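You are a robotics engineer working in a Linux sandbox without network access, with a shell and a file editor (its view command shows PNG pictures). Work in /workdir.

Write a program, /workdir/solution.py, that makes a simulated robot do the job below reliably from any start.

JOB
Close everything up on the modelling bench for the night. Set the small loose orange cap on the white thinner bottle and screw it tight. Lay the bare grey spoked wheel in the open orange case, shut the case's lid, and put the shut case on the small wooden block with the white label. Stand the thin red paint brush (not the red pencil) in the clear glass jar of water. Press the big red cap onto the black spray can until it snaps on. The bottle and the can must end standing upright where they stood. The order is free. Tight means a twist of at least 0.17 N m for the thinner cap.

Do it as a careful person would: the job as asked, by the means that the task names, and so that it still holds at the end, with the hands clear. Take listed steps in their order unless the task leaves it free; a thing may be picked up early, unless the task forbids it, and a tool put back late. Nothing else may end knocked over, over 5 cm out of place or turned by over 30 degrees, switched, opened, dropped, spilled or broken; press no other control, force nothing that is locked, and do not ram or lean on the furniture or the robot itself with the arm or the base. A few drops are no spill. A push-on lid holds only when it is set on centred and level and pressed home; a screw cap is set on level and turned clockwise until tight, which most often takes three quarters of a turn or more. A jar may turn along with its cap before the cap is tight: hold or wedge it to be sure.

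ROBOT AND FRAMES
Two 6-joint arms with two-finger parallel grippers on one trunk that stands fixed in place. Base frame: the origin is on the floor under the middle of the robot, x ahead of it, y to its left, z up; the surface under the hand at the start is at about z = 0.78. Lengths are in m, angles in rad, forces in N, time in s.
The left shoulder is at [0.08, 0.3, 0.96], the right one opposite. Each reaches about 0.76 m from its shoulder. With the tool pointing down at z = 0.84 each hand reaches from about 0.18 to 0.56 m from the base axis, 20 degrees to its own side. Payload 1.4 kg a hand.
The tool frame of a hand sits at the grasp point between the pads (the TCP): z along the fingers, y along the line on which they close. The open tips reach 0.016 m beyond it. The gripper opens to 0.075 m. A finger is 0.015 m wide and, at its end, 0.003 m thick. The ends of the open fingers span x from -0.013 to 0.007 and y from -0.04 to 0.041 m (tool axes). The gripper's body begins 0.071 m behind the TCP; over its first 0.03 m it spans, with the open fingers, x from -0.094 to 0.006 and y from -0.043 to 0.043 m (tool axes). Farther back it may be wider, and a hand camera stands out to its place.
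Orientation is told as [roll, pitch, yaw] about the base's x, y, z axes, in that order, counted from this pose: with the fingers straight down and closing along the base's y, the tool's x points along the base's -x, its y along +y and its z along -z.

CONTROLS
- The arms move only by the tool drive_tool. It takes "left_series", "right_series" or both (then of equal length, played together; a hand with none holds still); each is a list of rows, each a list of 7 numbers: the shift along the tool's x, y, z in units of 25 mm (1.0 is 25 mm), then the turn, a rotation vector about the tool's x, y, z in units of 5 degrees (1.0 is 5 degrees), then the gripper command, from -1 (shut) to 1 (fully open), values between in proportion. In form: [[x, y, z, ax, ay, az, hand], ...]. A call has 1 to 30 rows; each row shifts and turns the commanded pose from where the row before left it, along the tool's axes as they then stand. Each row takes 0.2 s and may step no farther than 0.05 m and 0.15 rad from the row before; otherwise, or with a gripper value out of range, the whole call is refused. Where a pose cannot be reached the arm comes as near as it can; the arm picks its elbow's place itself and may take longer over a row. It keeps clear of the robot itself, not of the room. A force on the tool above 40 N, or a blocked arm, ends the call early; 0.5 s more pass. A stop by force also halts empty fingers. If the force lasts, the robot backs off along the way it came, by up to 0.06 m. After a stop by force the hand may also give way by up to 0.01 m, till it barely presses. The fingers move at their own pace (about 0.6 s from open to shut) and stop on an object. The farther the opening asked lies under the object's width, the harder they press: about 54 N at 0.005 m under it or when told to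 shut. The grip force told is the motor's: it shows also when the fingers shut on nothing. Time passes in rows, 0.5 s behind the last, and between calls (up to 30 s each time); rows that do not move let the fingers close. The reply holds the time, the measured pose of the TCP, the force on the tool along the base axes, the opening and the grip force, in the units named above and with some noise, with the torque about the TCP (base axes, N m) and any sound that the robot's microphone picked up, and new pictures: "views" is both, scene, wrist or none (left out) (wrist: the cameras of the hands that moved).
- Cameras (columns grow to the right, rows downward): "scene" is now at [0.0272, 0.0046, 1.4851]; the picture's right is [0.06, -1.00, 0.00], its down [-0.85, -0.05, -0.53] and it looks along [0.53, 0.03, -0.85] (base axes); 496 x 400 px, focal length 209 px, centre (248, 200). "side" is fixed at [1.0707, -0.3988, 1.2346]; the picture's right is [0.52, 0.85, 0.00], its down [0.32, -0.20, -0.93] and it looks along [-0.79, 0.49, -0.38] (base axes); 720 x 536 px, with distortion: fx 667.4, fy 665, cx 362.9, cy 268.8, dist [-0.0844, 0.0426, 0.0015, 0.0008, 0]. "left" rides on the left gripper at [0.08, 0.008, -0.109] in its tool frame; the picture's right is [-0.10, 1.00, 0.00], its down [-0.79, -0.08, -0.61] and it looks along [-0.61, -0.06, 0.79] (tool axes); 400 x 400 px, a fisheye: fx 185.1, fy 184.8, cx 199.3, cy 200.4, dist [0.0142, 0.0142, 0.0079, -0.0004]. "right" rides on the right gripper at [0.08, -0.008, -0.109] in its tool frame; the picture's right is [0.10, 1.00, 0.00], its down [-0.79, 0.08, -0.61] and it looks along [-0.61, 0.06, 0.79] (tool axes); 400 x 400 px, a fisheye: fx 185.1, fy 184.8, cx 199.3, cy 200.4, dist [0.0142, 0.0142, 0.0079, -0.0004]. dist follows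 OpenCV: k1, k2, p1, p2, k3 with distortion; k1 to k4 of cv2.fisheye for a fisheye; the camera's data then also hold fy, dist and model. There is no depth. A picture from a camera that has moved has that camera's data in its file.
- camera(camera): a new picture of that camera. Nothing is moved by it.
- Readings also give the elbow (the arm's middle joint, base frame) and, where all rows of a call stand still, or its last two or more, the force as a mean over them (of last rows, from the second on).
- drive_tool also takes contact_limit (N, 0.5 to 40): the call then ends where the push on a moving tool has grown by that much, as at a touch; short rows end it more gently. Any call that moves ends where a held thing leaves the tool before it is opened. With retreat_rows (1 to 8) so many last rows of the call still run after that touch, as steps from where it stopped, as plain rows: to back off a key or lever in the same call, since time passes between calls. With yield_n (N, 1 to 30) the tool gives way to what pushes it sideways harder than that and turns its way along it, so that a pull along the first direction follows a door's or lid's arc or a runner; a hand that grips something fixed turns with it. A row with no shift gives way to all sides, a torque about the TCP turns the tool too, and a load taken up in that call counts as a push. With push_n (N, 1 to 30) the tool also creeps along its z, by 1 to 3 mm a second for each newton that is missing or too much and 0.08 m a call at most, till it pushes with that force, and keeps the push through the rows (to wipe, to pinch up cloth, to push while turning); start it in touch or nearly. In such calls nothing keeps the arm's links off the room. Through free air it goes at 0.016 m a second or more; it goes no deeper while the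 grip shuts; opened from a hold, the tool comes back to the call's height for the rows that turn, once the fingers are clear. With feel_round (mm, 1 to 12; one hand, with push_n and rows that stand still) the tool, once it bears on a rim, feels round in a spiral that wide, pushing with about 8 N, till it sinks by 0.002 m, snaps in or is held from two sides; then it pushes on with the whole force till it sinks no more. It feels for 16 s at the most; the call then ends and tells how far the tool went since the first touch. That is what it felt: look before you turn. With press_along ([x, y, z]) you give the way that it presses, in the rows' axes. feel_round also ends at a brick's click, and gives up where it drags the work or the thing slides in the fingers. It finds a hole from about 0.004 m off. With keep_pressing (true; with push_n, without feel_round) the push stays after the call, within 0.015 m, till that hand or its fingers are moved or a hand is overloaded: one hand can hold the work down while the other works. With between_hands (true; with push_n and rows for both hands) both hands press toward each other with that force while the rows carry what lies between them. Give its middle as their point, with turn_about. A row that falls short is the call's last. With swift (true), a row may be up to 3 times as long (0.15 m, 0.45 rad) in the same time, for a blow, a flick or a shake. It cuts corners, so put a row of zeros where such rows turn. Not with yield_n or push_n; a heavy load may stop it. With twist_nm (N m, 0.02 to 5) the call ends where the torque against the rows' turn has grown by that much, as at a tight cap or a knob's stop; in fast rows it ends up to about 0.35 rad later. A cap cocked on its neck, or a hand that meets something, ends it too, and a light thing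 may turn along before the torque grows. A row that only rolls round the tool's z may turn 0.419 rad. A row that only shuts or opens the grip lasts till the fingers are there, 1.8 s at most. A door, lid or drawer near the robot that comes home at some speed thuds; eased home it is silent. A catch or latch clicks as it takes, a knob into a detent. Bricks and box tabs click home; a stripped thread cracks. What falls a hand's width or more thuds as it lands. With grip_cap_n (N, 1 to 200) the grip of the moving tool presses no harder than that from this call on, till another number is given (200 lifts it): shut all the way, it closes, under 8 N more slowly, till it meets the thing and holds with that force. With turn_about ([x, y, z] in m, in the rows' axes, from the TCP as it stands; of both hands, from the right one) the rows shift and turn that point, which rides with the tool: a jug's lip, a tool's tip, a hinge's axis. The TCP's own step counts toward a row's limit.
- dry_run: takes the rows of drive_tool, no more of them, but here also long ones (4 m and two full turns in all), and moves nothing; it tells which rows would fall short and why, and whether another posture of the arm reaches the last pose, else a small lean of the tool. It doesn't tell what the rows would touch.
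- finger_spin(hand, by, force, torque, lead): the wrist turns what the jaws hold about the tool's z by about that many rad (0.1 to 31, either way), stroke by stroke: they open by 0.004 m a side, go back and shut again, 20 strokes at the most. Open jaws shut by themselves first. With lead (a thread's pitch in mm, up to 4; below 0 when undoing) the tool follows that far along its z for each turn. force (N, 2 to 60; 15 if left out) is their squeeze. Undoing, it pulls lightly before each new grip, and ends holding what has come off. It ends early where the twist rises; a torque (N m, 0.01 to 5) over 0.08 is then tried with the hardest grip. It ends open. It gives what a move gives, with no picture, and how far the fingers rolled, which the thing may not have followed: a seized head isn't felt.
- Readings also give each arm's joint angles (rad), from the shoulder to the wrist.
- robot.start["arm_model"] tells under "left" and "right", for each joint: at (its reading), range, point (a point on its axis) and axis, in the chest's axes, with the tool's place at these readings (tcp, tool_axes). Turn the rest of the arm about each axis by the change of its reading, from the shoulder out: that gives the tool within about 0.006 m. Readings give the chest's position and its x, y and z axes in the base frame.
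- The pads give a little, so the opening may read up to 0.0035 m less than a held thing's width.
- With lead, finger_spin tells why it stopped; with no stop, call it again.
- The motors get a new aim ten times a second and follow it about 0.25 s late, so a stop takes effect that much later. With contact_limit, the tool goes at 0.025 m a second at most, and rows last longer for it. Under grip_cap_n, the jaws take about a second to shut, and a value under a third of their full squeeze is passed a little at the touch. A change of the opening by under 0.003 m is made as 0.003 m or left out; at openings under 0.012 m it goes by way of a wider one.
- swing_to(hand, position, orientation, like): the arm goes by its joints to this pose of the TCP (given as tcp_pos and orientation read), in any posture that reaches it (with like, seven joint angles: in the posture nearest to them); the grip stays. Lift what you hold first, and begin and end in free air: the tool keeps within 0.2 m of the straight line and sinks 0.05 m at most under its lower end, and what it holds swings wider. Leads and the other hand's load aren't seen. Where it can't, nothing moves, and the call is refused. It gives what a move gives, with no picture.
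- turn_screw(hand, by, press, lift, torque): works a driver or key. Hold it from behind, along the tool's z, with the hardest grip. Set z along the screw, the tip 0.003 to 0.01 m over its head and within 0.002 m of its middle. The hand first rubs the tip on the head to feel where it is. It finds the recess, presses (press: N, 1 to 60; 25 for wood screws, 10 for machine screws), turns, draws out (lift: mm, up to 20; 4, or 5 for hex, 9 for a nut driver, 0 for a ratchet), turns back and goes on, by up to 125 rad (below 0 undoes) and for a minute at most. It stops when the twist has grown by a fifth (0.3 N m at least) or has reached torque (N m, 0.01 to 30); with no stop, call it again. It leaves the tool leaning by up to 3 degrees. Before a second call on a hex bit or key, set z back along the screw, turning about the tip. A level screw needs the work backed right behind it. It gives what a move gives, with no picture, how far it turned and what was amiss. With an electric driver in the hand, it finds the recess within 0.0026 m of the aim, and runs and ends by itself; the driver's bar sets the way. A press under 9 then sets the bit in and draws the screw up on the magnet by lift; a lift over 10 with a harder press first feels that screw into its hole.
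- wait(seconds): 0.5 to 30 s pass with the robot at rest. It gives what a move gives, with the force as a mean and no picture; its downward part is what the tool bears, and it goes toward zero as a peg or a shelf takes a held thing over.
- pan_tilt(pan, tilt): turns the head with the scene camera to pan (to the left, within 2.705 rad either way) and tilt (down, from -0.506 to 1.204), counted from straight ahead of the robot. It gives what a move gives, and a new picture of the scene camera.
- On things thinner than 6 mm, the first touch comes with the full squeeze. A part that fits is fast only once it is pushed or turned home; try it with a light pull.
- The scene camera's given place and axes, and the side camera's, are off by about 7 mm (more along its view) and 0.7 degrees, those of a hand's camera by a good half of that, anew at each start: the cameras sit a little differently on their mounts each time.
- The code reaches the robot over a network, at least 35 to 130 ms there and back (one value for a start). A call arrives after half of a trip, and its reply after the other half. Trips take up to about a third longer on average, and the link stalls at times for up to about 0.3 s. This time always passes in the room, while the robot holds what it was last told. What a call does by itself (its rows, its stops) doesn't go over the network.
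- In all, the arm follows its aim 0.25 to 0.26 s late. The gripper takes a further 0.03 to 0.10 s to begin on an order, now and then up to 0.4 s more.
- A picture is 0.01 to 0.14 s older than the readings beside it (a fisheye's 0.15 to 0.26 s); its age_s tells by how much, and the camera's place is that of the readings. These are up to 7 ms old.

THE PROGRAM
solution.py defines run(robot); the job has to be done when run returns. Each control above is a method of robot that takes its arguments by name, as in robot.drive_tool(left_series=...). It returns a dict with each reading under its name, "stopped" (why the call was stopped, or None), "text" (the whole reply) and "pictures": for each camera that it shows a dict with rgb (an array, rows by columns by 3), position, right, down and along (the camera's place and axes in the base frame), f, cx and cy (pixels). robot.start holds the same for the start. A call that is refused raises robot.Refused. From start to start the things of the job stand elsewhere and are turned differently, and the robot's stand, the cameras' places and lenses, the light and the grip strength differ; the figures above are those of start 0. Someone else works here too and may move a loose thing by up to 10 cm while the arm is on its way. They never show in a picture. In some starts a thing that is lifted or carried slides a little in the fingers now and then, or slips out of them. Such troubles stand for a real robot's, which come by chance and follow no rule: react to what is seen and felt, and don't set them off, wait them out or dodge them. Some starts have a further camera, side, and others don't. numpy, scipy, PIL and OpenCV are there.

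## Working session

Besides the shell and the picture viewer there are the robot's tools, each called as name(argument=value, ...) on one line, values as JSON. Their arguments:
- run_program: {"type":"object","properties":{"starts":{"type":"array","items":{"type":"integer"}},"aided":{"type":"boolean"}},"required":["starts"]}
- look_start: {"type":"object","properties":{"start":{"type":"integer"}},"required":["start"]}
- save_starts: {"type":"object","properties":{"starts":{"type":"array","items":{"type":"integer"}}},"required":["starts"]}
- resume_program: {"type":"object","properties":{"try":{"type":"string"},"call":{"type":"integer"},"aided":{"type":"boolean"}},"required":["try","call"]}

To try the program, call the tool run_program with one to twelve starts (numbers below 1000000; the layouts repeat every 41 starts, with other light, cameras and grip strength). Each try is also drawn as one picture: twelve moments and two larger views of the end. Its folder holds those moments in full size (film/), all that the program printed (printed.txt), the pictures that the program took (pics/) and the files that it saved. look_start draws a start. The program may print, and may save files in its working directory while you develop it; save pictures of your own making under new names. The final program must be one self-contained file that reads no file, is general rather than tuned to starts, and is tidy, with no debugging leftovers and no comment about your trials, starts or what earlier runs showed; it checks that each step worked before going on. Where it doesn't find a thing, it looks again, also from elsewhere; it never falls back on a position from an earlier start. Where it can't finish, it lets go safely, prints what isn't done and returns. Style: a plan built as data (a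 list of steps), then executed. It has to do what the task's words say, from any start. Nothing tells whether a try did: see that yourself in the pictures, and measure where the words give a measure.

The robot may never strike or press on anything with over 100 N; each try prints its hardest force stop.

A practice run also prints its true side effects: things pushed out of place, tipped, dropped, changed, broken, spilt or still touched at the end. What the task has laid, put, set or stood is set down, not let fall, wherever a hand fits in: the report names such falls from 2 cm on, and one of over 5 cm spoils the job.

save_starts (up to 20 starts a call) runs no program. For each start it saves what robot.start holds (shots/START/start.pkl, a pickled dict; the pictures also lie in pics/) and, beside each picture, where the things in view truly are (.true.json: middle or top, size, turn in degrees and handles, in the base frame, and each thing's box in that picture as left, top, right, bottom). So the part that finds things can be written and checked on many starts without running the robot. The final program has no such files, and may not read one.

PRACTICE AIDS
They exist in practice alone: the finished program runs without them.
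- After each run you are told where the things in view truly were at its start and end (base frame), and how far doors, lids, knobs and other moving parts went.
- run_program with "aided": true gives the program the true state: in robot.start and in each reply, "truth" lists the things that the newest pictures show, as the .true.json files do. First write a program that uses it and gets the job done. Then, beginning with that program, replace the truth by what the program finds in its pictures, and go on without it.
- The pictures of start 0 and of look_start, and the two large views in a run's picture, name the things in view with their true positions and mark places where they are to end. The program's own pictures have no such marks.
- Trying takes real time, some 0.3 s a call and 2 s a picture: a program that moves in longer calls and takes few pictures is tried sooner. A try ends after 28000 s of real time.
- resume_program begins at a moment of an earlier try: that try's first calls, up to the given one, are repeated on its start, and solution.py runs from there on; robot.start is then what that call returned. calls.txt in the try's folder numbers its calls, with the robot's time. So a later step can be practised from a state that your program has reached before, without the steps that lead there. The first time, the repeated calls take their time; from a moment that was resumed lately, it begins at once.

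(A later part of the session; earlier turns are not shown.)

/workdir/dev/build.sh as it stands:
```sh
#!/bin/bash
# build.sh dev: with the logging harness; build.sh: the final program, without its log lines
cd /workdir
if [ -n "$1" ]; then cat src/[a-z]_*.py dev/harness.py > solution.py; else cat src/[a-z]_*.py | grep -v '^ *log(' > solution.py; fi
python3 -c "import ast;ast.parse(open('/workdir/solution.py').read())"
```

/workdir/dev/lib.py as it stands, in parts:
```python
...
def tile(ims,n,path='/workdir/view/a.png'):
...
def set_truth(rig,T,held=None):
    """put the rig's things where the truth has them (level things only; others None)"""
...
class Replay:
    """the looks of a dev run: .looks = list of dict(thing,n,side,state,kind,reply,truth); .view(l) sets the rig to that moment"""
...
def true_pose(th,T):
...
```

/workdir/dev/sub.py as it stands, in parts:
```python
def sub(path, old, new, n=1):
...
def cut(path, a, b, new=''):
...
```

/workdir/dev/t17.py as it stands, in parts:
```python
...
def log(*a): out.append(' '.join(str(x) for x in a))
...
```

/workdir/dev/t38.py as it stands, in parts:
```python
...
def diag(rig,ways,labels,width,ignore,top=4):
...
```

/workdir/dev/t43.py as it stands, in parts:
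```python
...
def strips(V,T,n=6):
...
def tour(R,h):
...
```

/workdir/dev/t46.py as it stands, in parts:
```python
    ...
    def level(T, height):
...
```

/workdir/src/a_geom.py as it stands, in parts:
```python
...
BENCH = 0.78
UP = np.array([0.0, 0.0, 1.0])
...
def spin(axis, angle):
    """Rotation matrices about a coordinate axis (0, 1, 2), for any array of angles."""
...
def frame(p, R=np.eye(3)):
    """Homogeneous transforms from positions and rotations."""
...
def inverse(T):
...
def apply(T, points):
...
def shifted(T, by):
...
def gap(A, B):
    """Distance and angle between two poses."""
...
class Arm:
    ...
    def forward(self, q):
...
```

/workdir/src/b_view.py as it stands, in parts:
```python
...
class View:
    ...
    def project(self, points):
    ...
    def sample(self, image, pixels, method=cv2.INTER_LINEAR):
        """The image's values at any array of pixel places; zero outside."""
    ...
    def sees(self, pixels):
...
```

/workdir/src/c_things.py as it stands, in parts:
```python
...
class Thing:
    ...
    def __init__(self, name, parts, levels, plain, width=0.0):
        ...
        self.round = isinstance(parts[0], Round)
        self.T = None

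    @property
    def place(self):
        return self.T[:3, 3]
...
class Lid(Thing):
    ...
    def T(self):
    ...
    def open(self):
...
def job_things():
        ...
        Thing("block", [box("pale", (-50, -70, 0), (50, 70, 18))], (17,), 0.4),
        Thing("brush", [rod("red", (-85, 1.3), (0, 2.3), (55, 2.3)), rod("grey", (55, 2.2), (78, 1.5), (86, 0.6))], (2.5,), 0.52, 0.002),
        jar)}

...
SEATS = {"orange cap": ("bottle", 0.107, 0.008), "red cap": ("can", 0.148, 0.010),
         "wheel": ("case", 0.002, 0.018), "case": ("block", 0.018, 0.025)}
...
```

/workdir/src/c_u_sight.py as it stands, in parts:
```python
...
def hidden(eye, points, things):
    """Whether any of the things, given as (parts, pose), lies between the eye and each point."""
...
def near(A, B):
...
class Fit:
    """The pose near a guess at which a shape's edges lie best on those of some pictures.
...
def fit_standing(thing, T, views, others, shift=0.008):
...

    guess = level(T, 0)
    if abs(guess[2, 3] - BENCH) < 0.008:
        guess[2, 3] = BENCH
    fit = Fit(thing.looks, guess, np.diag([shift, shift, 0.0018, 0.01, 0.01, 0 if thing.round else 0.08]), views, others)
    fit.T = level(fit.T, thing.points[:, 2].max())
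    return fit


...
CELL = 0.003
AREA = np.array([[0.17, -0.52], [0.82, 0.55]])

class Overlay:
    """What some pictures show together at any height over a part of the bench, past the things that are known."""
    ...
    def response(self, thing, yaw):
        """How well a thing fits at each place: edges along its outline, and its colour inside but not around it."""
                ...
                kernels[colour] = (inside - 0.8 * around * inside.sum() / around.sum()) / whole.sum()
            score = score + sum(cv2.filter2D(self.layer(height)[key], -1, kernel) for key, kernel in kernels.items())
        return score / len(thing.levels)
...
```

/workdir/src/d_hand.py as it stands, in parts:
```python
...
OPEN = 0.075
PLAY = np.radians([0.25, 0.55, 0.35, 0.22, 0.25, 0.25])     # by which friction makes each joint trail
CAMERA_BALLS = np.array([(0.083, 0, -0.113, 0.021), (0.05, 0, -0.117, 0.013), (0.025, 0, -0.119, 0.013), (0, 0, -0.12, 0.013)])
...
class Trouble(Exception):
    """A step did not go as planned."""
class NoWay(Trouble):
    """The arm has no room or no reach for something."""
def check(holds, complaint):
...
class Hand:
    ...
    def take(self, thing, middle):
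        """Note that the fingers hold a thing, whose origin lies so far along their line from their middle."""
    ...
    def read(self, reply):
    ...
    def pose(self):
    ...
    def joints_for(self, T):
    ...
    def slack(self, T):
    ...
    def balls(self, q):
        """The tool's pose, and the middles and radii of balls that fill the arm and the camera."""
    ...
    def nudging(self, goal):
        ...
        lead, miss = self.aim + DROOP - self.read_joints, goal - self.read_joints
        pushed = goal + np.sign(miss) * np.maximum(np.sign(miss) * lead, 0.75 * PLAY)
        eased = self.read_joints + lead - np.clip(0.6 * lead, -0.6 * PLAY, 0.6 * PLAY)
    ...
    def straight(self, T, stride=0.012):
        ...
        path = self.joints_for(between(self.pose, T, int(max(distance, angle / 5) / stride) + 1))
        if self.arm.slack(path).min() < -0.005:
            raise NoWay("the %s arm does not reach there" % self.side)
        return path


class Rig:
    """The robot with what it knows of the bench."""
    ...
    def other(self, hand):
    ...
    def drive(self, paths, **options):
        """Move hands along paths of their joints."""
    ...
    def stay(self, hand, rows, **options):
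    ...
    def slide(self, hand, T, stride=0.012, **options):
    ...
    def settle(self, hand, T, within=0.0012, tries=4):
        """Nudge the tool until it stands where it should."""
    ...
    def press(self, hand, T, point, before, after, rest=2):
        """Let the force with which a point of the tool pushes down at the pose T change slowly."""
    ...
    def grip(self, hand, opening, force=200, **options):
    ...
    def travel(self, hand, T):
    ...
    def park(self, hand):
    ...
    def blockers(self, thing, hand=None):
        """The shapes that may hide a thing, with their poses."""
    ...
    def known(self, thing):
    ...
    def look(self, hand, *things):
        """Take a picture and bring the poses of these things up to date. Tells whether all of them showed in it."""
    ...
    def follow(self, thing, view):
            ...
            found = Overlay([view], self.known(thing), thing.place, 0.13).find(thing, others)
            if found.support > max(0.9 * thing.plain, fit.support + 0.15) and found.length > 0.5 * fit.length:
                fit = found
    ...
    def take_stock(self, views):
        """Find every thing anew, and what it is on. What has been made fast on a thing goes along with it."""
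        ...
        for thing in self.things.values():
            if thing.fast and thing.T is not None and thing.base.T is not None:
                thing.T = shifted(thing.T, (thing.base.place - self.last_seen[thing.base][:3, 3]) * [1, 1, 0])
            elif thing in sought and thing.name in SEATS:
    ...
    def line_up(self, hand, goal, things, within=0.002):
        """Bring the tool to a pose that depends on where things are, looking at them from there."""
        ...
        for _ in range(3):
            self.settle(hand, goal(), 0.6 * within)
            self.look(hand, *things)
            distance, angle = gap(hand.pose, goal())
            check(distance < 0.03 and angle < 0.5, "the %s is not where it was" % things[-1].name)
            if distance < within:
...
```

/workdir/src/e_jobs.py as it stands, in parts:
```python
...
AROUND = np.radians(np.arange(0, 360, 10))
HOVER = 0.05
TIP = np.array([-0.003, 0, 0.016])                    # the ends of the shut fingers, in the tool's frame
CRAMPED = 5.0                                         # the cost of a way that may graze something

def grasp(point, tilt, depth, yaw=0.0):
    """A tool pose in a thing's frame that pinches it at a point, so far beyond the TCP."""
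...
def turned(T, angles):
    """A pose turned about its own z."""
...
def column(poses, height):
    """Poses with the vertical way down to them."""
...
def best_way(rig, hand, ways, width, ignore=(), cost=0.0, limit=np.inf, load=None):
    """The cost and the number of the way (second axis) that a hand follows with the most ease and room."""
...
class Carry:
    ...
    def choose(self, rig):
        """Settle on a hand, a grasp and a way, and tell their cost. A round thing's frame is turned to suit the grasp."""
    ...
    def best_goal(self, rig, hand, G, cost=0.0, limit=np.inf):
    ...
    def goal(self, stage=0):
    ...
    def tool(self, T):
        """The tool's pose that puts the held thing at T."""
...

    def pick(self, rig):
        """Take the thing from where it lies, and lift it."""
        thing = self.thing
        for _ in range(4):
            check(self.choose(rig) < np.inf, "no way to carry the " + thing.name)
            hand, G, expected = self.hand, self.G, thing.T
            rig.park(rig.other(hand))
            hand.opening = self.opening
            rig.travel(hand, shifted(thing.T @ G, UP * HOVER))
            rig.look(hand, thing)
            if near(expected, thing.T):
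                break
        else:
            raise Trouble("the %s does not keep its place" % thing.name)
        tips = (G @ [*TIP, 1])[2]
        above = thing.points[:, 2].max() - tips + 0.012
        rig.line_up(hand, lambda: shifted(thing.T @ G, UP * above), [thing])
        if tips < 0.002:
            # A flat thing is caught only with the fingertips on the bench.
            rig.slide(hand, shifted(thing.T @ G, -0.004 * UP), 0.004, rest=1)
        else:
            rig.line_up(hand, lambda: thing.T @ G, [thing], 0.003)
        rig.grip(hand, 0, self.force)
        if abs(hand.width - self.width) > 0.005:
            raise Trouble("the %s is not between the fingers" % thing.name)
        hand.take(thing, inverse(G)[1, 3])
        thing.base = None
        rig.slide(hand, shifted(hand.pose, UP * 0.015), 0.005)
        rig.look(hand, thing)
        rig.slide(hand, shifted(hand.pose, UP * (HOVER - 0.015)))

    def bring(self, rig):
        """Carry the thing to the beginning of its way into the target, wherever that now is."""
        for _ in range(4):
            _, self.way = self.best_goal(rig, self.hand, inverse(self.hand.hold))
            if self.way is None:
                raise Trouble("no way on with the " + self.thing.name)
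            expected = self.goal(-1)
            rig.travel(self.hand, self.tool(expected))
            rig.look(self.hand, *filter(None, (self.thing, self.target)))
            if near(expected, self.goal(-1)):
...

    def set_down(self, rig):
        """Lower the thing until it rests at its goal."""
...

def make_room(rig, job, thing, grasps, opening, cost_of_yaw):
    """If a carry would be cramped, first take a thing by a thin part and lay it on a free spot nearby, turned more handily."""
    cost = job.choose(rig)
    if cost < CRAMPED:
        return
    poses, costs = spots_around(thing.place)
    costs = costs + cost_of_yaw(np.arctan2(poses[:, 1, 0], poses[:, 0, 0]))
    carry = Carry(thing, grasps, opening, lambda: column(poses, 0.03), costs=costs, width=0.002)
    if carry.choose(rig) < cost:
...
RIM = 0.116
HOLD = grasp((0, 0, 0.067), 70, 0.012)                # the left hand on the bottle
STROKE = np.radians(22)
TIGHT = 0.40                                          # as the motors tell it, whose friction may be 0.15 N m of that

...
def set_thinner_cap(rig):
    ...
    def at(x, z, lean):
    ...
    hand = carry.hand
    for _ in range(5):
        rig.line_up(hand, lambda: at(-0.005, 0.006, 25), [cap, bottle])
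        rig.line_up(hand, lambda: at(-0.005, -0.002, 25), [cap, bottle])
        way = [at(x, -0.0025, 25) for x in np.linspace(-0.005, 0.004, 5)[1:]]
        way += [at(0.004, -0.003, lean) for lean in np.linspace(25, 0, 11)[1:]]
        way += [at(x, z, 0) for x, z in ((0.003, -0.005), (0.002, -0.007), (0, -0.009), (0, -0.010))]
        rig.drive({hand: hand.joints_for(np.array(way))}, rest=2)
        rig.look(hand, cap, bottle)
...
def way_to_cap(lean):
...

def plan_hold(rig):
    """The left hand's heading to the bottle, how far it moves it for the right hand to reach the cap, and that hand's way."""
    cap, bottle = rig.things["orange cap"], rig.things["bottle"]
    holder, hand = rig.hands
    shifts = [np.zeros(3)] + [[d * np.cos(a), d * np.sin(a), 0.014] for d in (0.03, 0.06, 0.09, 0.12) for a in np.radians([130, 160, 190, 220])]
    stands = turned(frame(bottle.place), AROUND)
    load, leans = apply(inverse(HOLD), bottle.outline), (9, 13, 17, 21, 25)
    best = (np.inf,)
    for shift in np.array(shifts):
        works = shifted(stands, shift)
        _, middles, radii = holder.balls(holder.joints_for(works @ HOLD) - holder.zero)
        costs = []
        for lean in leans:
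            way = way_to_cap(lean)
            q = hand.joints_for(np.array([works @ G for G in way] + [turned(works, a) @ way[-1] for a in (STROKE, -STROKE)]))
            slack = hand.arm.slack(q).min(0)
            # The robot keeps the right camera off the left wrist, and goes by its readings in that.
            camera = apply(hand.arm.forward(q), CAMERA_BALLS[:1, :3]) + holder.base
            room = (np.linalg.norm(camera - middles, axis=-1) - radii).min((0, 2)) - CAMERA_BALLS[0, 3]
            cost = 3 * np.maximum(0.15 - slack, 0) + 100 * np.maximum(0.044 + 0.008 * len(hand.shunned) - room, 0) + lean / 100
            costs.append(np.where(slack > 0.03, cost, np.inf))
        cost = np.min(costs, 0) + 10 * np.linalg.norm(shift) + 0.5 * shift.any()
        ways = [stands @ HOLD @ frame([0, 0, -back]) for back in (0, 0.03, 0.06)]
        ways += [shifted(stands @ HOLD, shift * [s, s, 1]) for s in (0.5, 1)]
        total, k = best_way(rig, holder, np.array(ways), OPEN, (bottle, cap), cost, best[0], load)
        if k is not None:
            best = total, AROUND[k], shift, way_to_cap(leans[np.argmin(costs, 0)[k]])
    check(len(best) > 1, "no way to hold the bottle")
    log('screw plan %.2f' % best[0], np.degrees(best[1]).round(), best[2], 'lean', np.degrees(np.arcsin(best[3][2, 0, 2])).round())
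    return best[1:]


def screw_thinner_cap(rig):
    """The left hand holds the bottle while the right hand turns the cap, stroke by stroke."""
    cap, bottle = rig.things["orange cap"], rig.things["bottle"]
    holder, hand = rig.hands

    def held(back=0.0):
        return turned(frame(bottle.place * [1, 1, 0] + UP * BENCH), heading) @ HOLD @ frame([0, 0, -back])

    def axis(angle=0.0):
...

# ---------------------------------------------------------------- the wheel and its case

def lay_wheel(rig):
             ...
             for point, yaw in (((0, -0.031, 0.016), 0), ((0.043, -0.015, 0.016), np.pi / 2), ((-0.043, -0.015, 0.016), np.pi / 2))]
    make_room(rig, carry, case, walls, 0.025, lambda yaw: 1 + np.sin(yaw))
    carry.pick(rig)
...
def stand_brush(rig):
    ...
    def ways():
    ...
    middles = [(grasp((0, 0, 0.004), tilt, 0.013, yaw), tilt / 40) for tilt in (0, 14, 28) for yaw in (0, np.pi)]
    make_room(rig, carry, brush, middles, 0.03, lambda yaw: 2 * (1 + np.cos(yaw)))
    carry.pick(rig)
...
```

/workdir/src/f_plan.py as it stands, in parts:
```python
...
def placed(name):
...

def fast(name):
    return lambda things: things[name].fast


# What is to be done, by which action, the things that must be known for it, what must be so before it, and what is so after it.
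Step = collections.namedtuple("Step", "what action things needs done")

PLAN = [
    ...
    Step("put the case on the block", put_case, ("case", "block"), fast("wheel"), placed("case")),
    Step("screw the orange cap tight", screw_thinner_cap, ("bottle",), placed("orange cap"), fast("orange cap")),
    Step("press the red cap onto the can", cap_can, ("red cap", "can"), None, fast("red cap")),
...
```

```bash
cd /workdir && cat dev/sub.py && cat > /tmp/ed.py <<'EOF'
exec(open('/workdir/dev/sub.py').read())
# 1 wind-up
sub('d_hand','np.maximum(np.sign(miss) * lead, 0.75 * PLAY)','np.clip(np.sign(miss) * lead, 0.75 * PLAY, 2.5 * PLAY)')
# 9 reach
sub('d_hand','''        if self.arm.slack(path).min() < -0.005:
            raise NoWay("the %s arm does not reach there" % self.side)
        return path
''','''        if self.arm.slack(path).min() < -0.06:
            raise NoWay("the %s arm does not reach there" % self.side)
        return np.clip(path, *self.arm.limits.T)
''')
sub('d_hand','''        self.settle(hand, goal(), 0.6 * within)

    def head_view''','''        self.settle(hand, goal(), 0.6 * within)
        check(gap(hand.pose, goal())[0] < 0.007, "the %s hand does not get to the %s" % (hand.side, things[-1].name))

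    def head_view''')
# 7 re-search
sub('d_hand','''            if found.support > max(0.9 * thing.plain, fit.support + 0.15) and''','''            needed = thing.plain * (0.9 if fit.support > 0.45 * thing.plain else 0.65)
            if found.support > max(needed, fit.support + 0.15) and''')
# 8 z freedom, 6 girth
sub('c_u_sight','''    guess = level(T, 0)
    if abs(guess[2, 3] - BENCH) < 0.008:
        guess[2, 3] = BENCH
    fit = Fit(thing.looks, guess, np.diag([shift, shift, 0.0018, 0.01, 0.01, 0 if thing.round else 0.08]), views, others)
    fit.T = level(fit.T, thing.points[:, 2].max())
    return fit
''','''    guess, rise = level(T, 0), 0.0018
    if abs(guess[2, 3] - BENCH) < 0.008:
        guess[2, 3], rise = BENCH, 0.0018 if thing.name == "jar" else 0.001
    fit = Fit(thing.looks, guess, np.diag([shift, shift, rise, 0.01, 0.01, 0 if thing.round else 0.08]), views, others)
    fit.T = level(fit.T, thing.points[:, 2].max())
    if thing.name == "brush" and len(views) > 1:
        girths = red_girths(fit.T, views, others)
        fit.support += min(np.interp(girths.min(), [0.2, 0.45], [-0.25, 0.1]), np.interp(girths[0], [1.25, 1.55], [0.1, -0.25]))
    return fit


def red_girths(T, views, others):
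    """How much red lies across each quarter of a handle. A brush is red all along and tapers, a pencil is thick to its end."""
    points = apply(T, np.array([(x, y, 2.5) for x in range(-72, 52, 4) for y in range(-15, 16)]) / 1000).reshape(31, 31, 3)
    sums, total = 1e-3, 1e-3
    for view in views:
        pixels, ray = view.project(points), (view.eye - T[:3, 3]) @ T[:3, :3]
        tones = view.sample(view.smooth, pixels) + 1
        red = np.log(tones[..., 0] / tones[..., 1])
        girth = (red[:, 6:-6] - np.median(np.c_[red[:, :6], red[:, -6:]], axis=1, keepdims=True)).sum(1) * ray[2] / np.hypot(*ray[1:])
        weight = (view.sees(pixels).all(1) & ~hidden(view.eye, points[:, 15], others)) / (ray @ ray) ** 2
        sums, total = sums + weight * girth, total + weight
    return np.array([np.median(part) for part in np.array_split(sums / total, 4)])
''')
sub('c_u_sight','[[0.17, -0.52], [0.82, 0.55]]','[[0.17, -0.49], [0.82, 0.55]]')
sub('c_things','(2.5,), 0.52, 0.002)','(2.5,), 0.52, 0.0032)')
# 2, 3 pick
cut('e_jobs','    def pick(self, rig):','    def set_down(self, rig):','''    def pick(self, rig):
        """Take the thing from where it lies, and lift it."""
        thing = self.thing
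        for _ in range(4):
            check(self.choose(rig) < np.inf, "no way to carry the " + thing.name)
            hand, G, expected = self.hand, self.G, thing.T
            rig.park(rig.other(hand))
            hand.opening = self.opening
            rig.travel(hand, shifted(thing.T @ G, UP * HOVER))
            rig.look(hand, thing)
            if near(expected, thing.T) and hand.slack(column(thing.T @ G, HOVER)).min() > 0.02:
                break
        else:
            raise Trouble("the %s does not keep its place" % thing.name)
        check(any(self.pinch(rig, force) for force in (7, 12, 16)), "the %s is not between the fingers" % thing.name)
        hand.take(thing, inverse(G)[1, 3])
        thing.base = None
        rig.slide(hand, shifted(hand.pose, UP * 0.015), 0.005)
        rig.look(hand, thing)
        rig.slide(hand, shifted(hand.pose, UP * (HOVER - 0.015)))

    def pinch(self, rig, force):
        """Go down to the thing and shut the fingers. A flat thing is caught only with the fingertips pressed on the bench."""
        thing, hand, G = self.thing, self.hand, self.G
        tips = (G @ [*TIP, 1])[2]
        above = thing.points[:, 2].max() - tips + 0.012
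        rig.line_up(hand, lambda: shifted(thing.T @ G, UP * above), [thing])
        if thing.name in FLAT:
            rig.slide(hand, thing.T @ G, 0.005)
            rig.press(hand, thing.T @ G, TIP, 0, FLAT[thing.name] * force, rest=1)
        else:
            rig.line_up(hand, lambda: thing.T @ G, [thing], 0.003)
        rig.grip(hand, 0, self.force)
        if max(self.width - 0.005, 0.4 * self.width) < hand.width < 1.05 * self.width + 0.0018:
            return True
        rig.grip(hand, self.opening)
        rig.slide(hand, shifted(thing.T @ G, UP * above), 0.008)
        rig.look(hand, thing)
        return False

    def bring(self, rig):
        """Carry the thing to the beginning of its way into the target, wherever that now is."""
        for _ in range(4):
            _, self.way = self.best_goal(rig, self.hand, inverse(self.hand.hold))
            if self.way is None:
                raise Trouble("no way on with the " + self.thing.name)
            expected = self.goal(-1)
            rig.travel(self.hand, self.tool(expected))
            rig.look(self.hand, *filter(None, (self.thing, self.target)))
            if near(expected, self.goal(-1)) and self.hand.slack(self.tool(self.ways()[:, self.way])).min() > 0.01:
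                return
        raise Trouble("no steady way on with the " + self.thing.name)

''')
sub('e_jobs','CRAMPED = 5.0 ','FLAT = {"brush": 1.0, "wheel": 0.5}                   # what is taken with the fingertips on the bench, and how firmly\nCRAMPED = 5.0 ')
sub('e_jobs','''def make_room(rig, job, thing, grasps, opening, cost_of_yaw):
    """If a carry would be cramped, first take a thing by a thin part and lay it on a free spot nearby, turned more handily."""
    cost = job.choose(rig)
    if cost < CRAMPED:
        return
''','''def make_room(rig, job, bearable, thing, grasps, width, cost_of_yaw):
    """If a carry would be awkward, first take a thing by a thin part and lay it on a free spot nearby, turned more handily."""
    cost, opening = job.choose(rig), width + 0.025
    if cost < bearable:
        return
''')
sub('e_jobs','costs=costs, width=0.002)','costs=costs, width=width)')
sub('e_jobs','make_room(rig, carry, case, walls, 0.025,','make_room(rig, carry, CRAMPED, case, walls, 0.0012,')
sub('e_jobs','make_room(rig, carry, brush, middles, 0.03,','make_room(rig, carry, CRAMPED / 2, brush, middles, 0.004,')
# 4 hooking
sub('e_jobs','''    for _ in range(5):
        rig.line_up(hand, lambda: at(-0.005, 0.006, 25), [cap, bottle])
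        rig.line_up(hand, lambda: at(-0.005, -0.002, 25), [cap, bottle])
        way = [at(x, -0.0025, 25) for x in np.linspace(-0.005, 0.004, 5)[1:]]
        way += [at(0.004, -0.003, lean) for lean in np.linspace(25, 0, 11)[1:]]
        way += [at(x, z, 0) for x, z in ((0.003, -0.005), (0.002, -0.007), (0, -0.009), (0, -0.010))]
''','''    for ahead, low in np.array([(4.5, -4), (6, -5.5), (3.5, -2.5), (7, -7), (5, -4)]) / 1000:
        rig.line_up(hand, lambda: at(ahead - 0.0095, 0.006, 25), [cap, bottle])
        rig.line_up(hand, lambda: at(ahead - 0.0095, low + 0.001, 25), [cap, bottle])
        way = [at(ahead - back, low, 25) for back in (0.007, 0.0045, 0.002, 0)]
        way += [at(ahead, low, lean) for lean in np.linspace(25, 0, 11)[1:]]
        way += [at(share * ahead, low - deeper, 0) for share, deeper in ((0.75, 0.002), (0.5, 0.004), (0, 0.006), (0, 0.007))]
''')
# 5 holding
sub('e_jobs','HOLD = grasp((0, 0, 0.067), 70, 0.012)  ','HOLD = grasp((0, 0, 0.067), 70, 0.003)  ')
EOF
python3 /tmp/ed.py && time python3 dev/t17.py "range(40)" 1
```

```text
def sub(path, old, new, n=1):
    path='/workdir/src/'+path if '/' not in path else path
    s=open(path).read(); assert s.count(old)>=1, (path, old[:60]); open(path,'w').write(s.replace(old,new) if n==0 else s.replace(old,new,n))
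def cut(path, a, b, new=''):
    path='/workdir/src/'+path if '/' not in path else path
    s=open(path).read(); i=s.index(a); j=s.index(b,i) if b else len(s); open(path,'w').write(s[:i]+new+s[j:])Traceback (most recent call last):
  File "/tmp/ed.py", line 3, in <module>
    sub('d_hand','np.maximum(np.sign(miss) * lead, 0.75 * PLAY)','np.clip(np.sign(miss) * lead, 0.75 * PLAY, 2.5 * PLAY)')
    ~~~^^^^^^^^^^^^^^^^^^^^^^^^^^^^^^^^^^^^^^^^^^^^^^^^^^^^^^^^^^^^^^^^^^^^^^^^^^^^^^^^^^^^^^^^^^^^^^^^^^^^^^^^^^^^^^^^^^^
  File "<string>", line 3, in sub
FileNotFoundError: [Errno 2] No such file or directory: '/workdir/src/d_hand'
```

```bash
cd /workdir && sed -i "s|path='/workdir/src/'+path if '/' not in path else path|path='/workdir/src/'+path.removesuffix('.py')+'.py' if '/' not in path else path|" dev/sub.py && python3 /tmp/ed.py && time python3 dev/t17.py "range(40)" 1
```

```text
3 r1.2 r2.3 r0.4 r0.7 l0.3 l0.4 2.5*
5 r0.0 r2.3 r0.3 r1.9 l0.3 l0.4 0.1
6 r0.3 r2.3* r1.0 r4.9 l0.1 l0.3 0.6
12 r0.4 r2.2 r0.4 l0.7 l1.4 l1.3* 2.0*
15 r0.1 r1.9 l1.3 l2.3 l0.3 l1.1 0.8
16 r0.4 r2.5 l0.4 r0.4 l0.6 l1.1 0.2
19 r1.5 l2.3 r0.5 r1.0 l0.3 l1.9 1.2
21 r1.9 r1.9 l0.2 r0.9 l0.3 l0.2 2.4*
23 r1.8 l0.7* l0.4 r0.6 l0.5 l0.3 0.2
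27 r0.9 r2.2 l0.4 l0.8 l1.0 l1.0 2.9*
28 r0.7 r2.2 r1.0 r2.1 l0.0 l0.2 3.1*
29 r0.3 l2.3 l0.3 l0.3 l0.0 l1.4 1.7*
31 r0.6 l2.6 r0.7 r2.3 l0.6 l1.0* 0.3
33 r0.9 r3.2 r0.3 l0.4 l0.2 l0.3 2.2*
34 r0.1 l2.6 r0.4 l0.8 l0.2 l1.3 0.2
36 r1.6 r1.9 r0.2 r0.4 l3.2 l0.9 3.2*
39 r0.3 r1.7 l0.3 l0.8 l0.6 l1.4* 0.9
60.2292115688324
real	1m0.747s
user	0m59.880s
sys	0m0.647s
```

```bash
cd /workdir && cat > /tmp/ed.py <<'EOF'
exec(open('/workdir/dev/sub.py').read())
sub('c_things','''        self.T = None

    @property
    def place''','''        self.home = None                      # where it has to be brought back to
        self.T = None

    @property
    def place''')
cut('e_jobs','def plan_hold(rig):','# ---------------------------------------------------------------- the wheel and its case','''def plan_hold(rig):
    """The left hand's heading to the bottle, how far it moves it for the right hand to reach the cap, and that hand's way."""
    cap, bottle = rig.things["orange cap"], rig.things["bottle"]
    holder, hand = rig.hands
    back = np.zeros(3) if bottle.home is None else (bottle.home - bottle.place) * [1, 1, 0]
    shifts = [UP * LIFT * back.any()] + [[d * np.cos(a), d * np.sin(a), LIFT] for d in (0.03, 0.06, 0.09, 0.12) for a in np.radians([130, 160, 190, 220])]
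    stands = turned(frame(bottle.place), AROUND)
    load, leans = apply(inverse(HOLD), bottle.outline), (9, 13, 17, 21, 25)
    best = (np.inf,)
    for shift in np.array(shifts):
        works = shifted(stands, shift)
        _, middles, radii = holder.balls(holder.joints_for(works @ HOLD) - holder.zero)
        costs = []
        for lean in leans:
            way = way_to_cap(lean)
            q = hand.joints_for(np.array([works @ G for G in way] + [turned(works, a) @ way[-1] for a in (STROKE, -STROKE)]))
            slack = hand.arm.slack(q).min(0)
            # The robot keeps the right camera off the left wrist, and goes by its readings in that.
            camera = apply(hand.arm.forward(q), CAMERA_BALLS[:1, :3]) + holder.base
            room = (np.linalg.norm(camera - middles, axis=-1) - radii).min((0, 2)) - CAMERA_BALLS[0, 3]
            cost = 3 * np.maximum(0.15 - slack, 0) + 100 * np.maximum(0.044 + 0.008 * len(hand.shunned) - room, 0) + lean / 100
            costs.append(np.where(slack > 0.03, cost, np.inf))
        cost = np.min(costs, 0) + 10 * np.linalg.norm(shift) + 0.5 * shift.any()
        ways = [stands @ HOLD @ frame([0, 0, -away]) for away in (0, 0.035, 0.07)]
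        ways += [shifted(stands @ HOLD, by) for by in (shift, (shift + back) / 2, back)]
        total, k = best_way(rig, holder, np.array(ways), OPEN, (bottle, cap), cost, best[0], load)
        if k is not None:
            best = total, AROUND[k], shift, way_to_cap(leans[np.argmin(costs, 0)[k]])
    check(len(best) > 1, "no way to hold the bottle")
    log('screw plan %.2f' % best[0], np.degrees(best[1]).round(), best[2], 'lean', np.degrees(np.arcsin(best[3][2, 0, 2])).round())
    return best[1:]


def holds_bottle(rig):
    return abs(rig.hands[0].width - rig.things["bottle"].width) < 0.003


def tighten(rig, heading, way):
    """The right hand turns the cap, stroke by stroke, until it is tight."""
    cap = rig.things["orange cap"]
    holder, hand = rig.hands

    def axis(angle=0.0):
        return turned(frame(cap.place - UP * 0.107), heading + angle)

    def angle():
        R = (inverse(axis()) @ hand.pose @ inverse(way[-1]))[:3, :3]
        return np.arctan2(R[1, 0], R[0, 0])

    def turn_to(end, step, **options):
        angles = np.linspace(angle(), end, int(abs(end - angle()) / step) + 2)[1:]
        return rig.drive({hand: hand.joints_for(axis(angles) @ way[-1])}, **options)

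    def twist():
        """The twist on the cap, as a mean of what both hands bear."""
        readings = []
        for _ in range(3):
            rig.stay(hand, 1)
            readings.append(hand.torque[2] - holder.torque[2])
        log('   twist', np.array(readings) / 2, hand.torque[2], holder.torque[2], holder.width * 1e3)
        return np.mean(readings) / 2

    def stroke():
        """One turn of the cap. Tells whether it is tight."""
        check(holds_bottle(rig), "the bottle slips in the fingers")
        turn_to(STROKE, 0.11)
        rig.settle(hand, axis(STROKE) @ way[-1], 0.002)
        rig.grip(hand, 0)
        check(abs(hand.width - cap.width) < 0.004, "the cap is not between the fingers")
        turn_to(-STROKE, 0.07, twist_nm=0.3)
        for aim in np.arange(angle(), -STROKE, -0.04)[1:]:
            check(holds_bottle(rig), "the bottle slips in the fingers")
            rig.drive({hand: hand.joints_for(axis([aim]) @ way[-1])}, rest=2)
            if twist() > TIGHT:
                return True
        return False

    hand.opening = 0.04
    rig.travel(hand, axis() @ way[0])
    try:
        rig.look(hand, cap)
        for G in way[1:]:
            rig.line_up(hand, lambda: axis() @ G, [cap])
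        for _ in range(20):
            cap.fast = stroke()
            if cap.fast:
                turn_to(angle() + 0.02, 0.07)
                return
            rig.grip(hand, 0.036)
        raise Trouble("the cap does not get tight")
    finally:
        if gap(hand.pose, axis() @ way[-1])[0] < 0.035:
            rig.grip(hand, 0.04)
            turn_to(0, 0.11)
            for G in way[1::-1]:
                rig.slide(hand, axis() @ G)
        rig.park(hand)


def screw_thinner_cap(rig):
    """The left hand holds the bottle, within the right hand's reach, and stands it back in its place afterward."""
    cap, bottle, holder = rig.things["orange cap"], rig.things["bottle"], rig.hands[0]

    def held(away=0.0):
        return turned(frame(np.r_[bottle.place[:2], BENCH]), heading) @ HOLD @ frame([0, 0, -away])

    def move_to(T):
        rig.slide(holder, T, 0.006)
        rig.settle(holder, T, 0.002)
        bottle.T, cap.T = (shifted(pose, holder.pose[:3, 3] - start[:3, 3]) for pose in poses)
        check(holds_bottle(rig), "the bottle has slipped out")

    for _ in range(3):
        heading, shift, way = plan_hold(rig)
        expected = held()
        holder.opening = OPEN
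        rig.travel(holder, shifted(held(0.07), UP * 0.03))
        rig.look(holder, cap)
        if near(expected, held()):
            break
    for away in (0.04, 0):
        rig.line_up(holder, lambda: held(away), [cap], 0.003)
    rig.grip(holder, 0, 35)
    check(holds_bottle(rig), "the bottle is not between the fingers")
    start, poses = holder.pose, (bottle.T, cap.T)
    bottle.home = bottle.place if bottle.home is None else bottle.home
    home = shifted(start, (bottle.home - bottle.place) * [1, 1, 0])
    try:
        if shift.any():
            rig.slide(holder, shifted(start, UP * LIFT), 0.004)
            move_to(shifted(start, shift))
        tighten(rig, heading, way)
    finally:
        if holds_bottle(rig) and rig.hands[1].parked:
            if shift.any():
                rig.slide(holder, shifted(home, UP * LIFT), 0.008)
            move_to(home)
            bottle.home = None
            rig.grip(holder, OPEN)
            rig.slide(holder, shifted(home @ frame([0, 0, -0.07]), UP * 0.01), 0.008)
    rig.look(holder, cap)


''')
sub('e_jobs','STROKE = np.radians(22)\n','LIFT = 0.014\nSTROKE = np.radians(22)\n')
sub('f_plan','''def fast(name):
    return lambda things: things[name].fast
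''','''def fast(name):
    return lambda things: things[name].fast


def thinner_closed(things):
    return things["orange cap"].fast and things["bottle"].home is None
''')
sub('f_plan','placed("orange cap"), fast("orange cap")),','placed("orange cap"), thinner_closed),')
sub('d_hand','''                thing.T = shifted(thing.T, (thing.base.place - self.last_seen[thing.base][:3, 3]) * [1, 1, 0])''','''                thing.T = shifted(thing.T, thing.base.place - self.last_seen[thing.base][:3, 3])''')
EOF
python3 /tmp/ed.py && grep -n "def locate" -A16 src/d_hand.py | head -20
```

```text
375:    def locate(self, thing, last, views):
376-        """The best fit of a thing: on the bench near where it was last, on its seat, or else anywhere."""
377-        others, thing.T = self.blockers(thing), last
378-        fits = []
379-        if last is not None:
380-            fits += [Overlay(views, self.known(thing), thing.place, 0.2).find(thing, others), fit_standing(thing, last, views, others)]
381-            if thing.name in SEATS:
382-                name, height, _ = SEATS[thing.name]
383-                places = [np.r_[T[:2, 3], BENCH + height] for T in (last, self.things[name].T) if T is not None]
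384-                fits += [fit_standing(thing, frame(place, last[:3, :3]), views, others) for place in places]
385-        if not any(fit.worth > 0.8 * thing.plain for fit in fits):
386-            fits.append(Overlay(views, self.known(thing)).find(thing, others))
387-        return max(fits, key=lambda fit: fit.worth)
388-
389-    def take_stock(self, views):
390-        """Find every thing anew, and what it is on. What has been made fast on a thing goes along with it."""
391-        case, lid, wheel = (self.things[name] for name in ("case", "lid", "wheel"))
```

```bash
cd /workdir && cat > /tmp/ed.py <<'EOF'
exec(open('/workdir/dev/sub.py').read())
sub('d_hand','''            if thing.fast and thing.T is not None and thing.base.T is not None:
                thing.T = shifted(thing.T, thing.base.place - self.last_seen[thing.base][:3, 3])''','''            if thing.fast and thing.round and thing.T is not None and thing.base.T is not None:
                thing.T = shifted(thing.base.T, UP * SEATS[thing.name][1])''')
EOF
python3 /tmp/ed.py; cat > dev/t48.py <<'EOF'
exec(open('/workdir/dev/t43.py').read().split("if __name__")[0])
_loc=Rig.locate; W={}
def loc(s,th,last,views):
    f=_loc(s,th,last,views); W[th.name]=f.worth/th.plain; return f
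Rig.locate=loc
for run in sys.argv[1:]:
    run=run.split('/')[-1]; R=Replay(run); rig=R.rig; V,T=tour(R,0); rig.take_stock(V); o=[]
    for t in rig.things.values():
        if t.looks:
            e=None if t.T is None else np.linalg.norm(t.place-true_pose(t,T)[:3,3])*1e3
            if e is None or e>6 or W[t.name]<0.95 or t.name=='brush': o.append('%s %s (%.2f)'%(t.name,e and round(e),W[t.name]))
    print(run,*o,flush=True)
EOF
(python3 dev/t48.py runs/024_* runs/023_* > /tmp/a.txt &  python3 dev/t48.py runs/025_* > /tmp/b.txt; wait); cat /tmp/a.txt /tmp/b.txt
```

```text
024_start41 brush 3 (1.13)
024_start47 brush 3 (1.19)
024_start53 wheel 4 (0.94) brush 2 (1.14)
024_start56 brush None (0.14) jar 3 (0.94)
024_start59 wheel 1 (0.95) brush 2 (1.19)
024_start63 brush 3 (1.02)
024_start70 brush 2 (1.19)
024_start77 brush 1 (1.06)
023_start0 brush 3 (1.25)
023_start15 brush 5 (1.11)
025_start42 brush 2 (1.22)
025_start43 brush 7 (1.16) jar 6 (0.98)
025_start44 brush 3 (1.13)
025_start45 brush 2 (1.17)
025_start46 brush 2 (1.21)
025_start47 brush 2 (1.19)
025_start48 brush 4 (1.20)
025_start49 brush 2 (1.03)
025_start50 brush 3 (1.07)
025_start51 block 7 (1.19) brush 3 (1.02)
025_start52 brush 5 (1.10)
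025_start64 brush None (0.18)
```

```bash
cd /workdir && cat > dev/t49.py <<'EOF'
exec(open('/workdir/dev/t43.py').read().split("if __name__")[0])
_fs=fit_standing
def fit_standing(th,T,V,o,*a):
    f=_fs(th,T,V,o,*a)
    if th.name=='brush': print('  guess',T[:2,3],round(np.degrees(np.arctan2(T[1,0],T[0,0]))),'->',f.T[:2,3]*1e3,round(np.degrees(np.arctan2(f.T[1,0],f.T[0,0]))),'%.2f'%f.worth,red_girths(f.T,V,o))
    return f
ims=[]
for run in sys.argv[1:]:
    R=Replay(run); rig=R.rig; V,T=tour(R,0); print(run,T['red paint brush']); rig.take_stock(V); b=rig.things['brush']; fit_standing(b,true_pose(b,T),V,rig.blockers(b)); ims.append(strips(V,true_pose(b,T)))
tile([i for r in zip(*ims) for i in r],len(ims))
EOF
python3 dev/t49.py 024_start56 025_start64
```

```text
024_start56 {'name': 'red paint brush', 'centre': [0.315, 0.298, 0.783], 'size': [0.17, 0.004, 0.005], 'yaw': 71.0, 'tilt': 0, 'foot_top_z': [0.78, 0.785]}
  guess [ 0.82 -0.49] -56 -> [ 817.69 -481.66] -49 0.04 [-0.35  1.9  -0.15  0.7 ]
  guess [ 0.82 -0.49] -120 -> [ 821.59 -486.5 ] -125 0.02 [ 0.62  0.65  0.1  -0.03]
  guess [ 0.82 -0.49] 124 -> [ 824.55 -490.44] 131 0.07 [-0.02  0.64 -0.14  2.23]
  guess [ 0.82 -0.49] 60 -> [ 817.86 -490.98] 57 0.00 [-0.03 -0.02 -0.02  0.69]
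  guess [ 0.82 -0.48] -88 -> [ 811.2  -476.95] -91 0.02 [0.18 0.54 0.02 0.11]
  guess [ 0.82 -0.49] -56 -> [ 817.69 -481.66] -49 0.04 [-0.35  1.9  -0.15  0.7 ]
  guess [ 0.82 -0.49] -120 -> [ 821.59 -486.5 ] -125 0.02 [ 0.62  0.65  0.1  -0.03]
  guess [ 0.82 -0.49] 124 -> [ 824.55 -490.44] 131 0.07 [-0.02  0.64 -0.14  2.23]
  guess [ 0.82 -0.49] 60 -> [ 817.86 -490.98] 57 0.00 [-0.03 -0.02 -0.02  0.69]
  guess [ 0.82 -0.48] -88 -> [ 811.2  -476.95] -91 0.02 [0.18 0.54 0.02 0.11]
  guess [0.32 0.3 ] 71 -> [313.54 296.44] 71 0.55 [0.94 0.96 1.41 1.54]
025_start64 {'name': 'red paint brush', 'centre': [0.33, 0.426, 0.783], 'size': [0.17, 0.004, 0.005], 'yaw': 90.0, 'tilt': 0, 'foot_top_z': [0.78, 0.785]}
  guess [ 0.82 -0.49] -52 -> [ 820.49 -484.67] -42 0.09 [-0.23  1.21 -0.54  0.81]
  guess [ 0.82 -0.49] -128 -> [ 817.53 -486.93] -128 0.01 [ 0.51  0.66 -0.   -0.03]
  guess [ 0.82 -0.49] 128 -> [ 826.82 -489.15] 139 0.13 [ 0.22  0.79 -0.78  1.82]
  guess [ 0.82 -0.49] 52 -> [ 814.63 -490.74] 53 -0.00 [-0.01 -0.02 -0.22  0.59]
  guess [ 0.8  -0.46] 0 -> [ 797.63 -461.32] 1 0.02 [ 0.03 -0.09  3.73  3.18]
  guess [ 0.82 -0.49] -52 -> [ 820.49 -484.67] -42 0.09 [-0.23  1.21 -0.54  0.81]
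  guess [ 0.82 -0.49] -128 -> [ 817.53 -486.93] -128 0.01 [ 0.51  0.66 -0.   -0.03]
  guess [ 0.82 -0.49] 128 -> [ 826.82 -489.15] 139 0.13 [ 0.22  0.79 -0.78  1.82]
  guess [ 0.82 -0.49] 52 -> [ 814.63 -490.74] 53 -0.00 [-0.01 -0.02 -0.22  0.59]
  guess [ 0.8  -0.46] 0 -> [ 797.63 -461.32] 1 0.02 [ 0.03 -0.09  3.73  3.18]
  guess [0.33 0.43] 90 -> [330.03 425.49] 90 0.53 [0.78 1.04 1.41 1.76]
```

View /workdir/view/a.png

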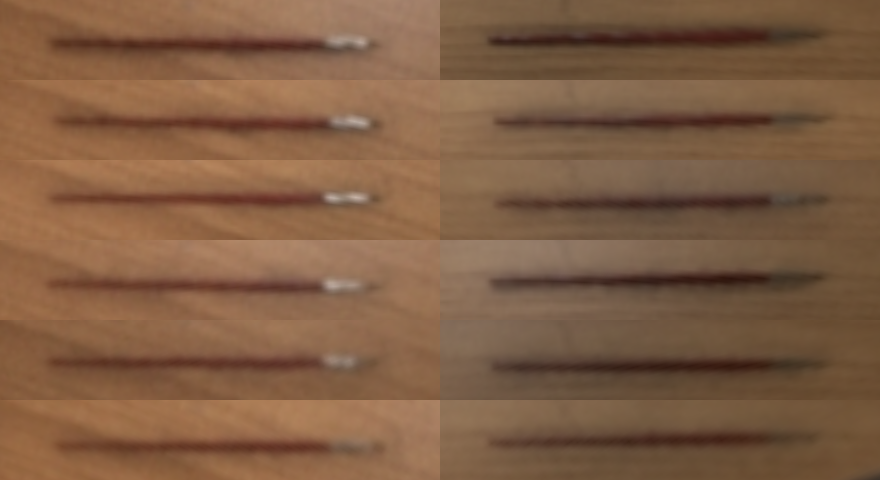

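```bash
cd /workdir && cat > /tmp/ed.py <<'EOF'
exec(open('/workdir/dev/sub.py').read())
sub('c_u_sight','-1, kernel) for key, kernel in kernels.items())','-1, kernel, borderType=cv2.BORDER_CONSTANT)\n                                for key, kernel in kernels.items())')
EOF
python3 /tmp/ed.py; cat > dev/t50.py <<'EOF'
exec(open('/workdir/dev/t43.py').read().split("if __name__")[0])
for run in sys.argv[1:]:
    run=run.split('/')[-1]; R=Replay(run); rig=R.rig; V,T=tour(R,0); set_truth(rig,T); b=rig.things['brush']; P=b.place; rig.things['jar'].T=None
    o=Overlay(V,rig.known(b)); S=np.array([o.response(b,y) for y in np.radians(np.arange(0,360,4))]).max(0)
    d=np.linalg.norm(o.grid[...,:2]-P[:2],axis=-1); F=np.where(d>.1,S,0); i,j=np.unravel_index(F.argmax(),F.shape)
    print(run,'true %.2f false %.2f'%(S[d<.01].max(),F.max()),o.grid[i,j,:2],flush=True)
EOF
(python3 dev/t50.py runs/024_* runs/023_* > /tmp/a.txt &  python3 dev/t50.py runs/025_* > /tmp/b.txt; wait); cat /tmp/a.txt /tmp/b.txt
```

```text
024_start41 true 0.35 false 0.22 [0.57 0.22]
024_start47 true 0.33 false 0.16 [ 0.53 -0.14]
024_start53 true 0.32 false 0.19 [ 0.54 -0.05]
024_start56 true 0.25 false 0.21 [ 0.82 -0.48]
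024_start59 true 0.31 false 0.18 [0.52 0.21]
024_start63 true 0.23 false 0.18 [ 0.53 -0.08]
024_start70 true 0.30 false 0.22 [ 0.82 -0.48]
024_start77 true 0.27 false 0.16 [0.57 0.25]
023_start0 true 0.42 false 0.21 [ 0.57 -0.05]
023_start15 true 0.28 false 0.21 [0.18 0.14]
025_start42 true 0.34 false 0.22 [ 0.46 -0.  ]
025_start43 true 0.38 false 0.21 [0.51 0.27]
025_start44 true 0.30 false 0.19 [0.52 0.22]
025_start45 true 0.35 false 0.19 [ 0.55 -0.07]
025_start46 true 0.31 false 0.20 [ 0.52 -0.03]
025_start47 true 0.33 false 0.16 [ 0.53 -0.14]
025_start48 true 0.47 false 0.20 [0.56 0.22]
025_start49 true 0.26 false 0.19 [0.56 0.16]
025_start50 true 0.25 false 0.21 [ 0.54 -0.06]
025_start51 true 0.23 false 0.18 [0.49 0.15]
025_start52 true 0.29 false 0.20 [ 0.46 -0.04]
025_start64 true 0.22 false 0.23 [ 0.82 -0.48]
```

```bash
cd /workdir && cat > /tmp/ed.py <<'EOF'
exec(open('/workdir/dev/sub.py').read())
sub('c_u_sight','''        for _ in range(5):
            k, i, j = np.unravel_index(left.argmax(), left.shape)
            guesses.append(frame(self.grid[i, j], spin(2, yaws[k])))
''','''        for _ in range(12 if thing.name == "brush" else 5):
            k, i, j = np.unravel_index(left.argmax(), left.shape)
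            guesses.append(frame(self.grid[i, j], spin(2, yaws[k])))
            left[:, max(i - 12, 0):i + 13, max(j - 12, 0):j + 13] -= 0.02
''')
EOF
python3 /tmp/ed.py; (python3 dev/t48.py runs/024_* runs/023_* > /tmp/a.txt &  python3 dev/t48.py runs/025_* > /tmp/b.txt; wait); cat /tmp/a.txt /tmp/b.txt | paste - - -; python3 dev/t37.py 025_start49 "[1,2]"
```

```text
024_start41 brush 3 (1.13)	024_start47 brush 3 (1.19)	024_start53 wheel 4 (0.94) brush 2 (1.14)
024_start56 brush 3 (1.06) jar 3 (0.94)	024_start59 wheel 1 (0.95) brush 2 (1.19)	024_start63 brush 3 (1.02)
024_start70 brush 2 (1.19)	024_start77 brush 1 (1.06)	023_start0 brush 3 (1.25)
023_start15 brush 5 (1.11)	025_start42 brush 2 (1.22)	025_start43 brush 7 (1.16) jar 6 (0.98)
025_start44 brush 3 (1.13)	025_start45 brush 2 (1.17)	025_start46 brush 2 (1.21)
025_start47 brush 2 (1.19)	025_start48 brush 4 (1.20)	025_start49 brush 2 (1.03)
025_start50 brush 3 (1.07)	025_start51 block 7 (1.19) brush 3 (1.02)	025_start52 brush 5 (1.10)
025_start64 brush 1 (1.03)		
   open lid 0.25/1586    open lid 0.24/1582 1 12 44s shut -0.0
    red cap [ 0.  1. -2.] ON 0.31/0.92;    case [-0.  1. -2.] ON 0.50/0.69/0.45/0.64;    can [1. 2. 0.]  0.36/0.44;    orange cap [ 1.  2. -2.] ON 0.38/0.84;    wheel None  0.51/0.49;    bottle [ 1.  3. -1.]  0.52;    block [-1.  2. -1.]  0.36;    brush [-0.  1. -0.]  0.48;    jar [-0.  2. -2.]  0.48;
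   open lid 0.24/1473    open lid 0.24/1471 2 12 39s shut -0.0
    red cap [ 0.  1. -1.] ON 0.31/0.92;    case [-1.  0. -1.] ON 0.52/0.69/0.52/0.63;    can [1. 2. 0.]  0.37/0.43;    orange cap [-0.  2. -1.] ON 0.22/0.84;    wheel None  0.51/0.51;    bottle [-0.  2. -0.]  0.52;    block [-1. -0. -1.]  0.38;    brush [-1.  0. -0.]  0.46;    jar [-1.  1. -2.]  0.47;
```

```bash
cd /workdir && dev/build.sh dev && python3 -c "import ast;ast.parse(open('solution.py').read())"
```

```text
(no output)
```

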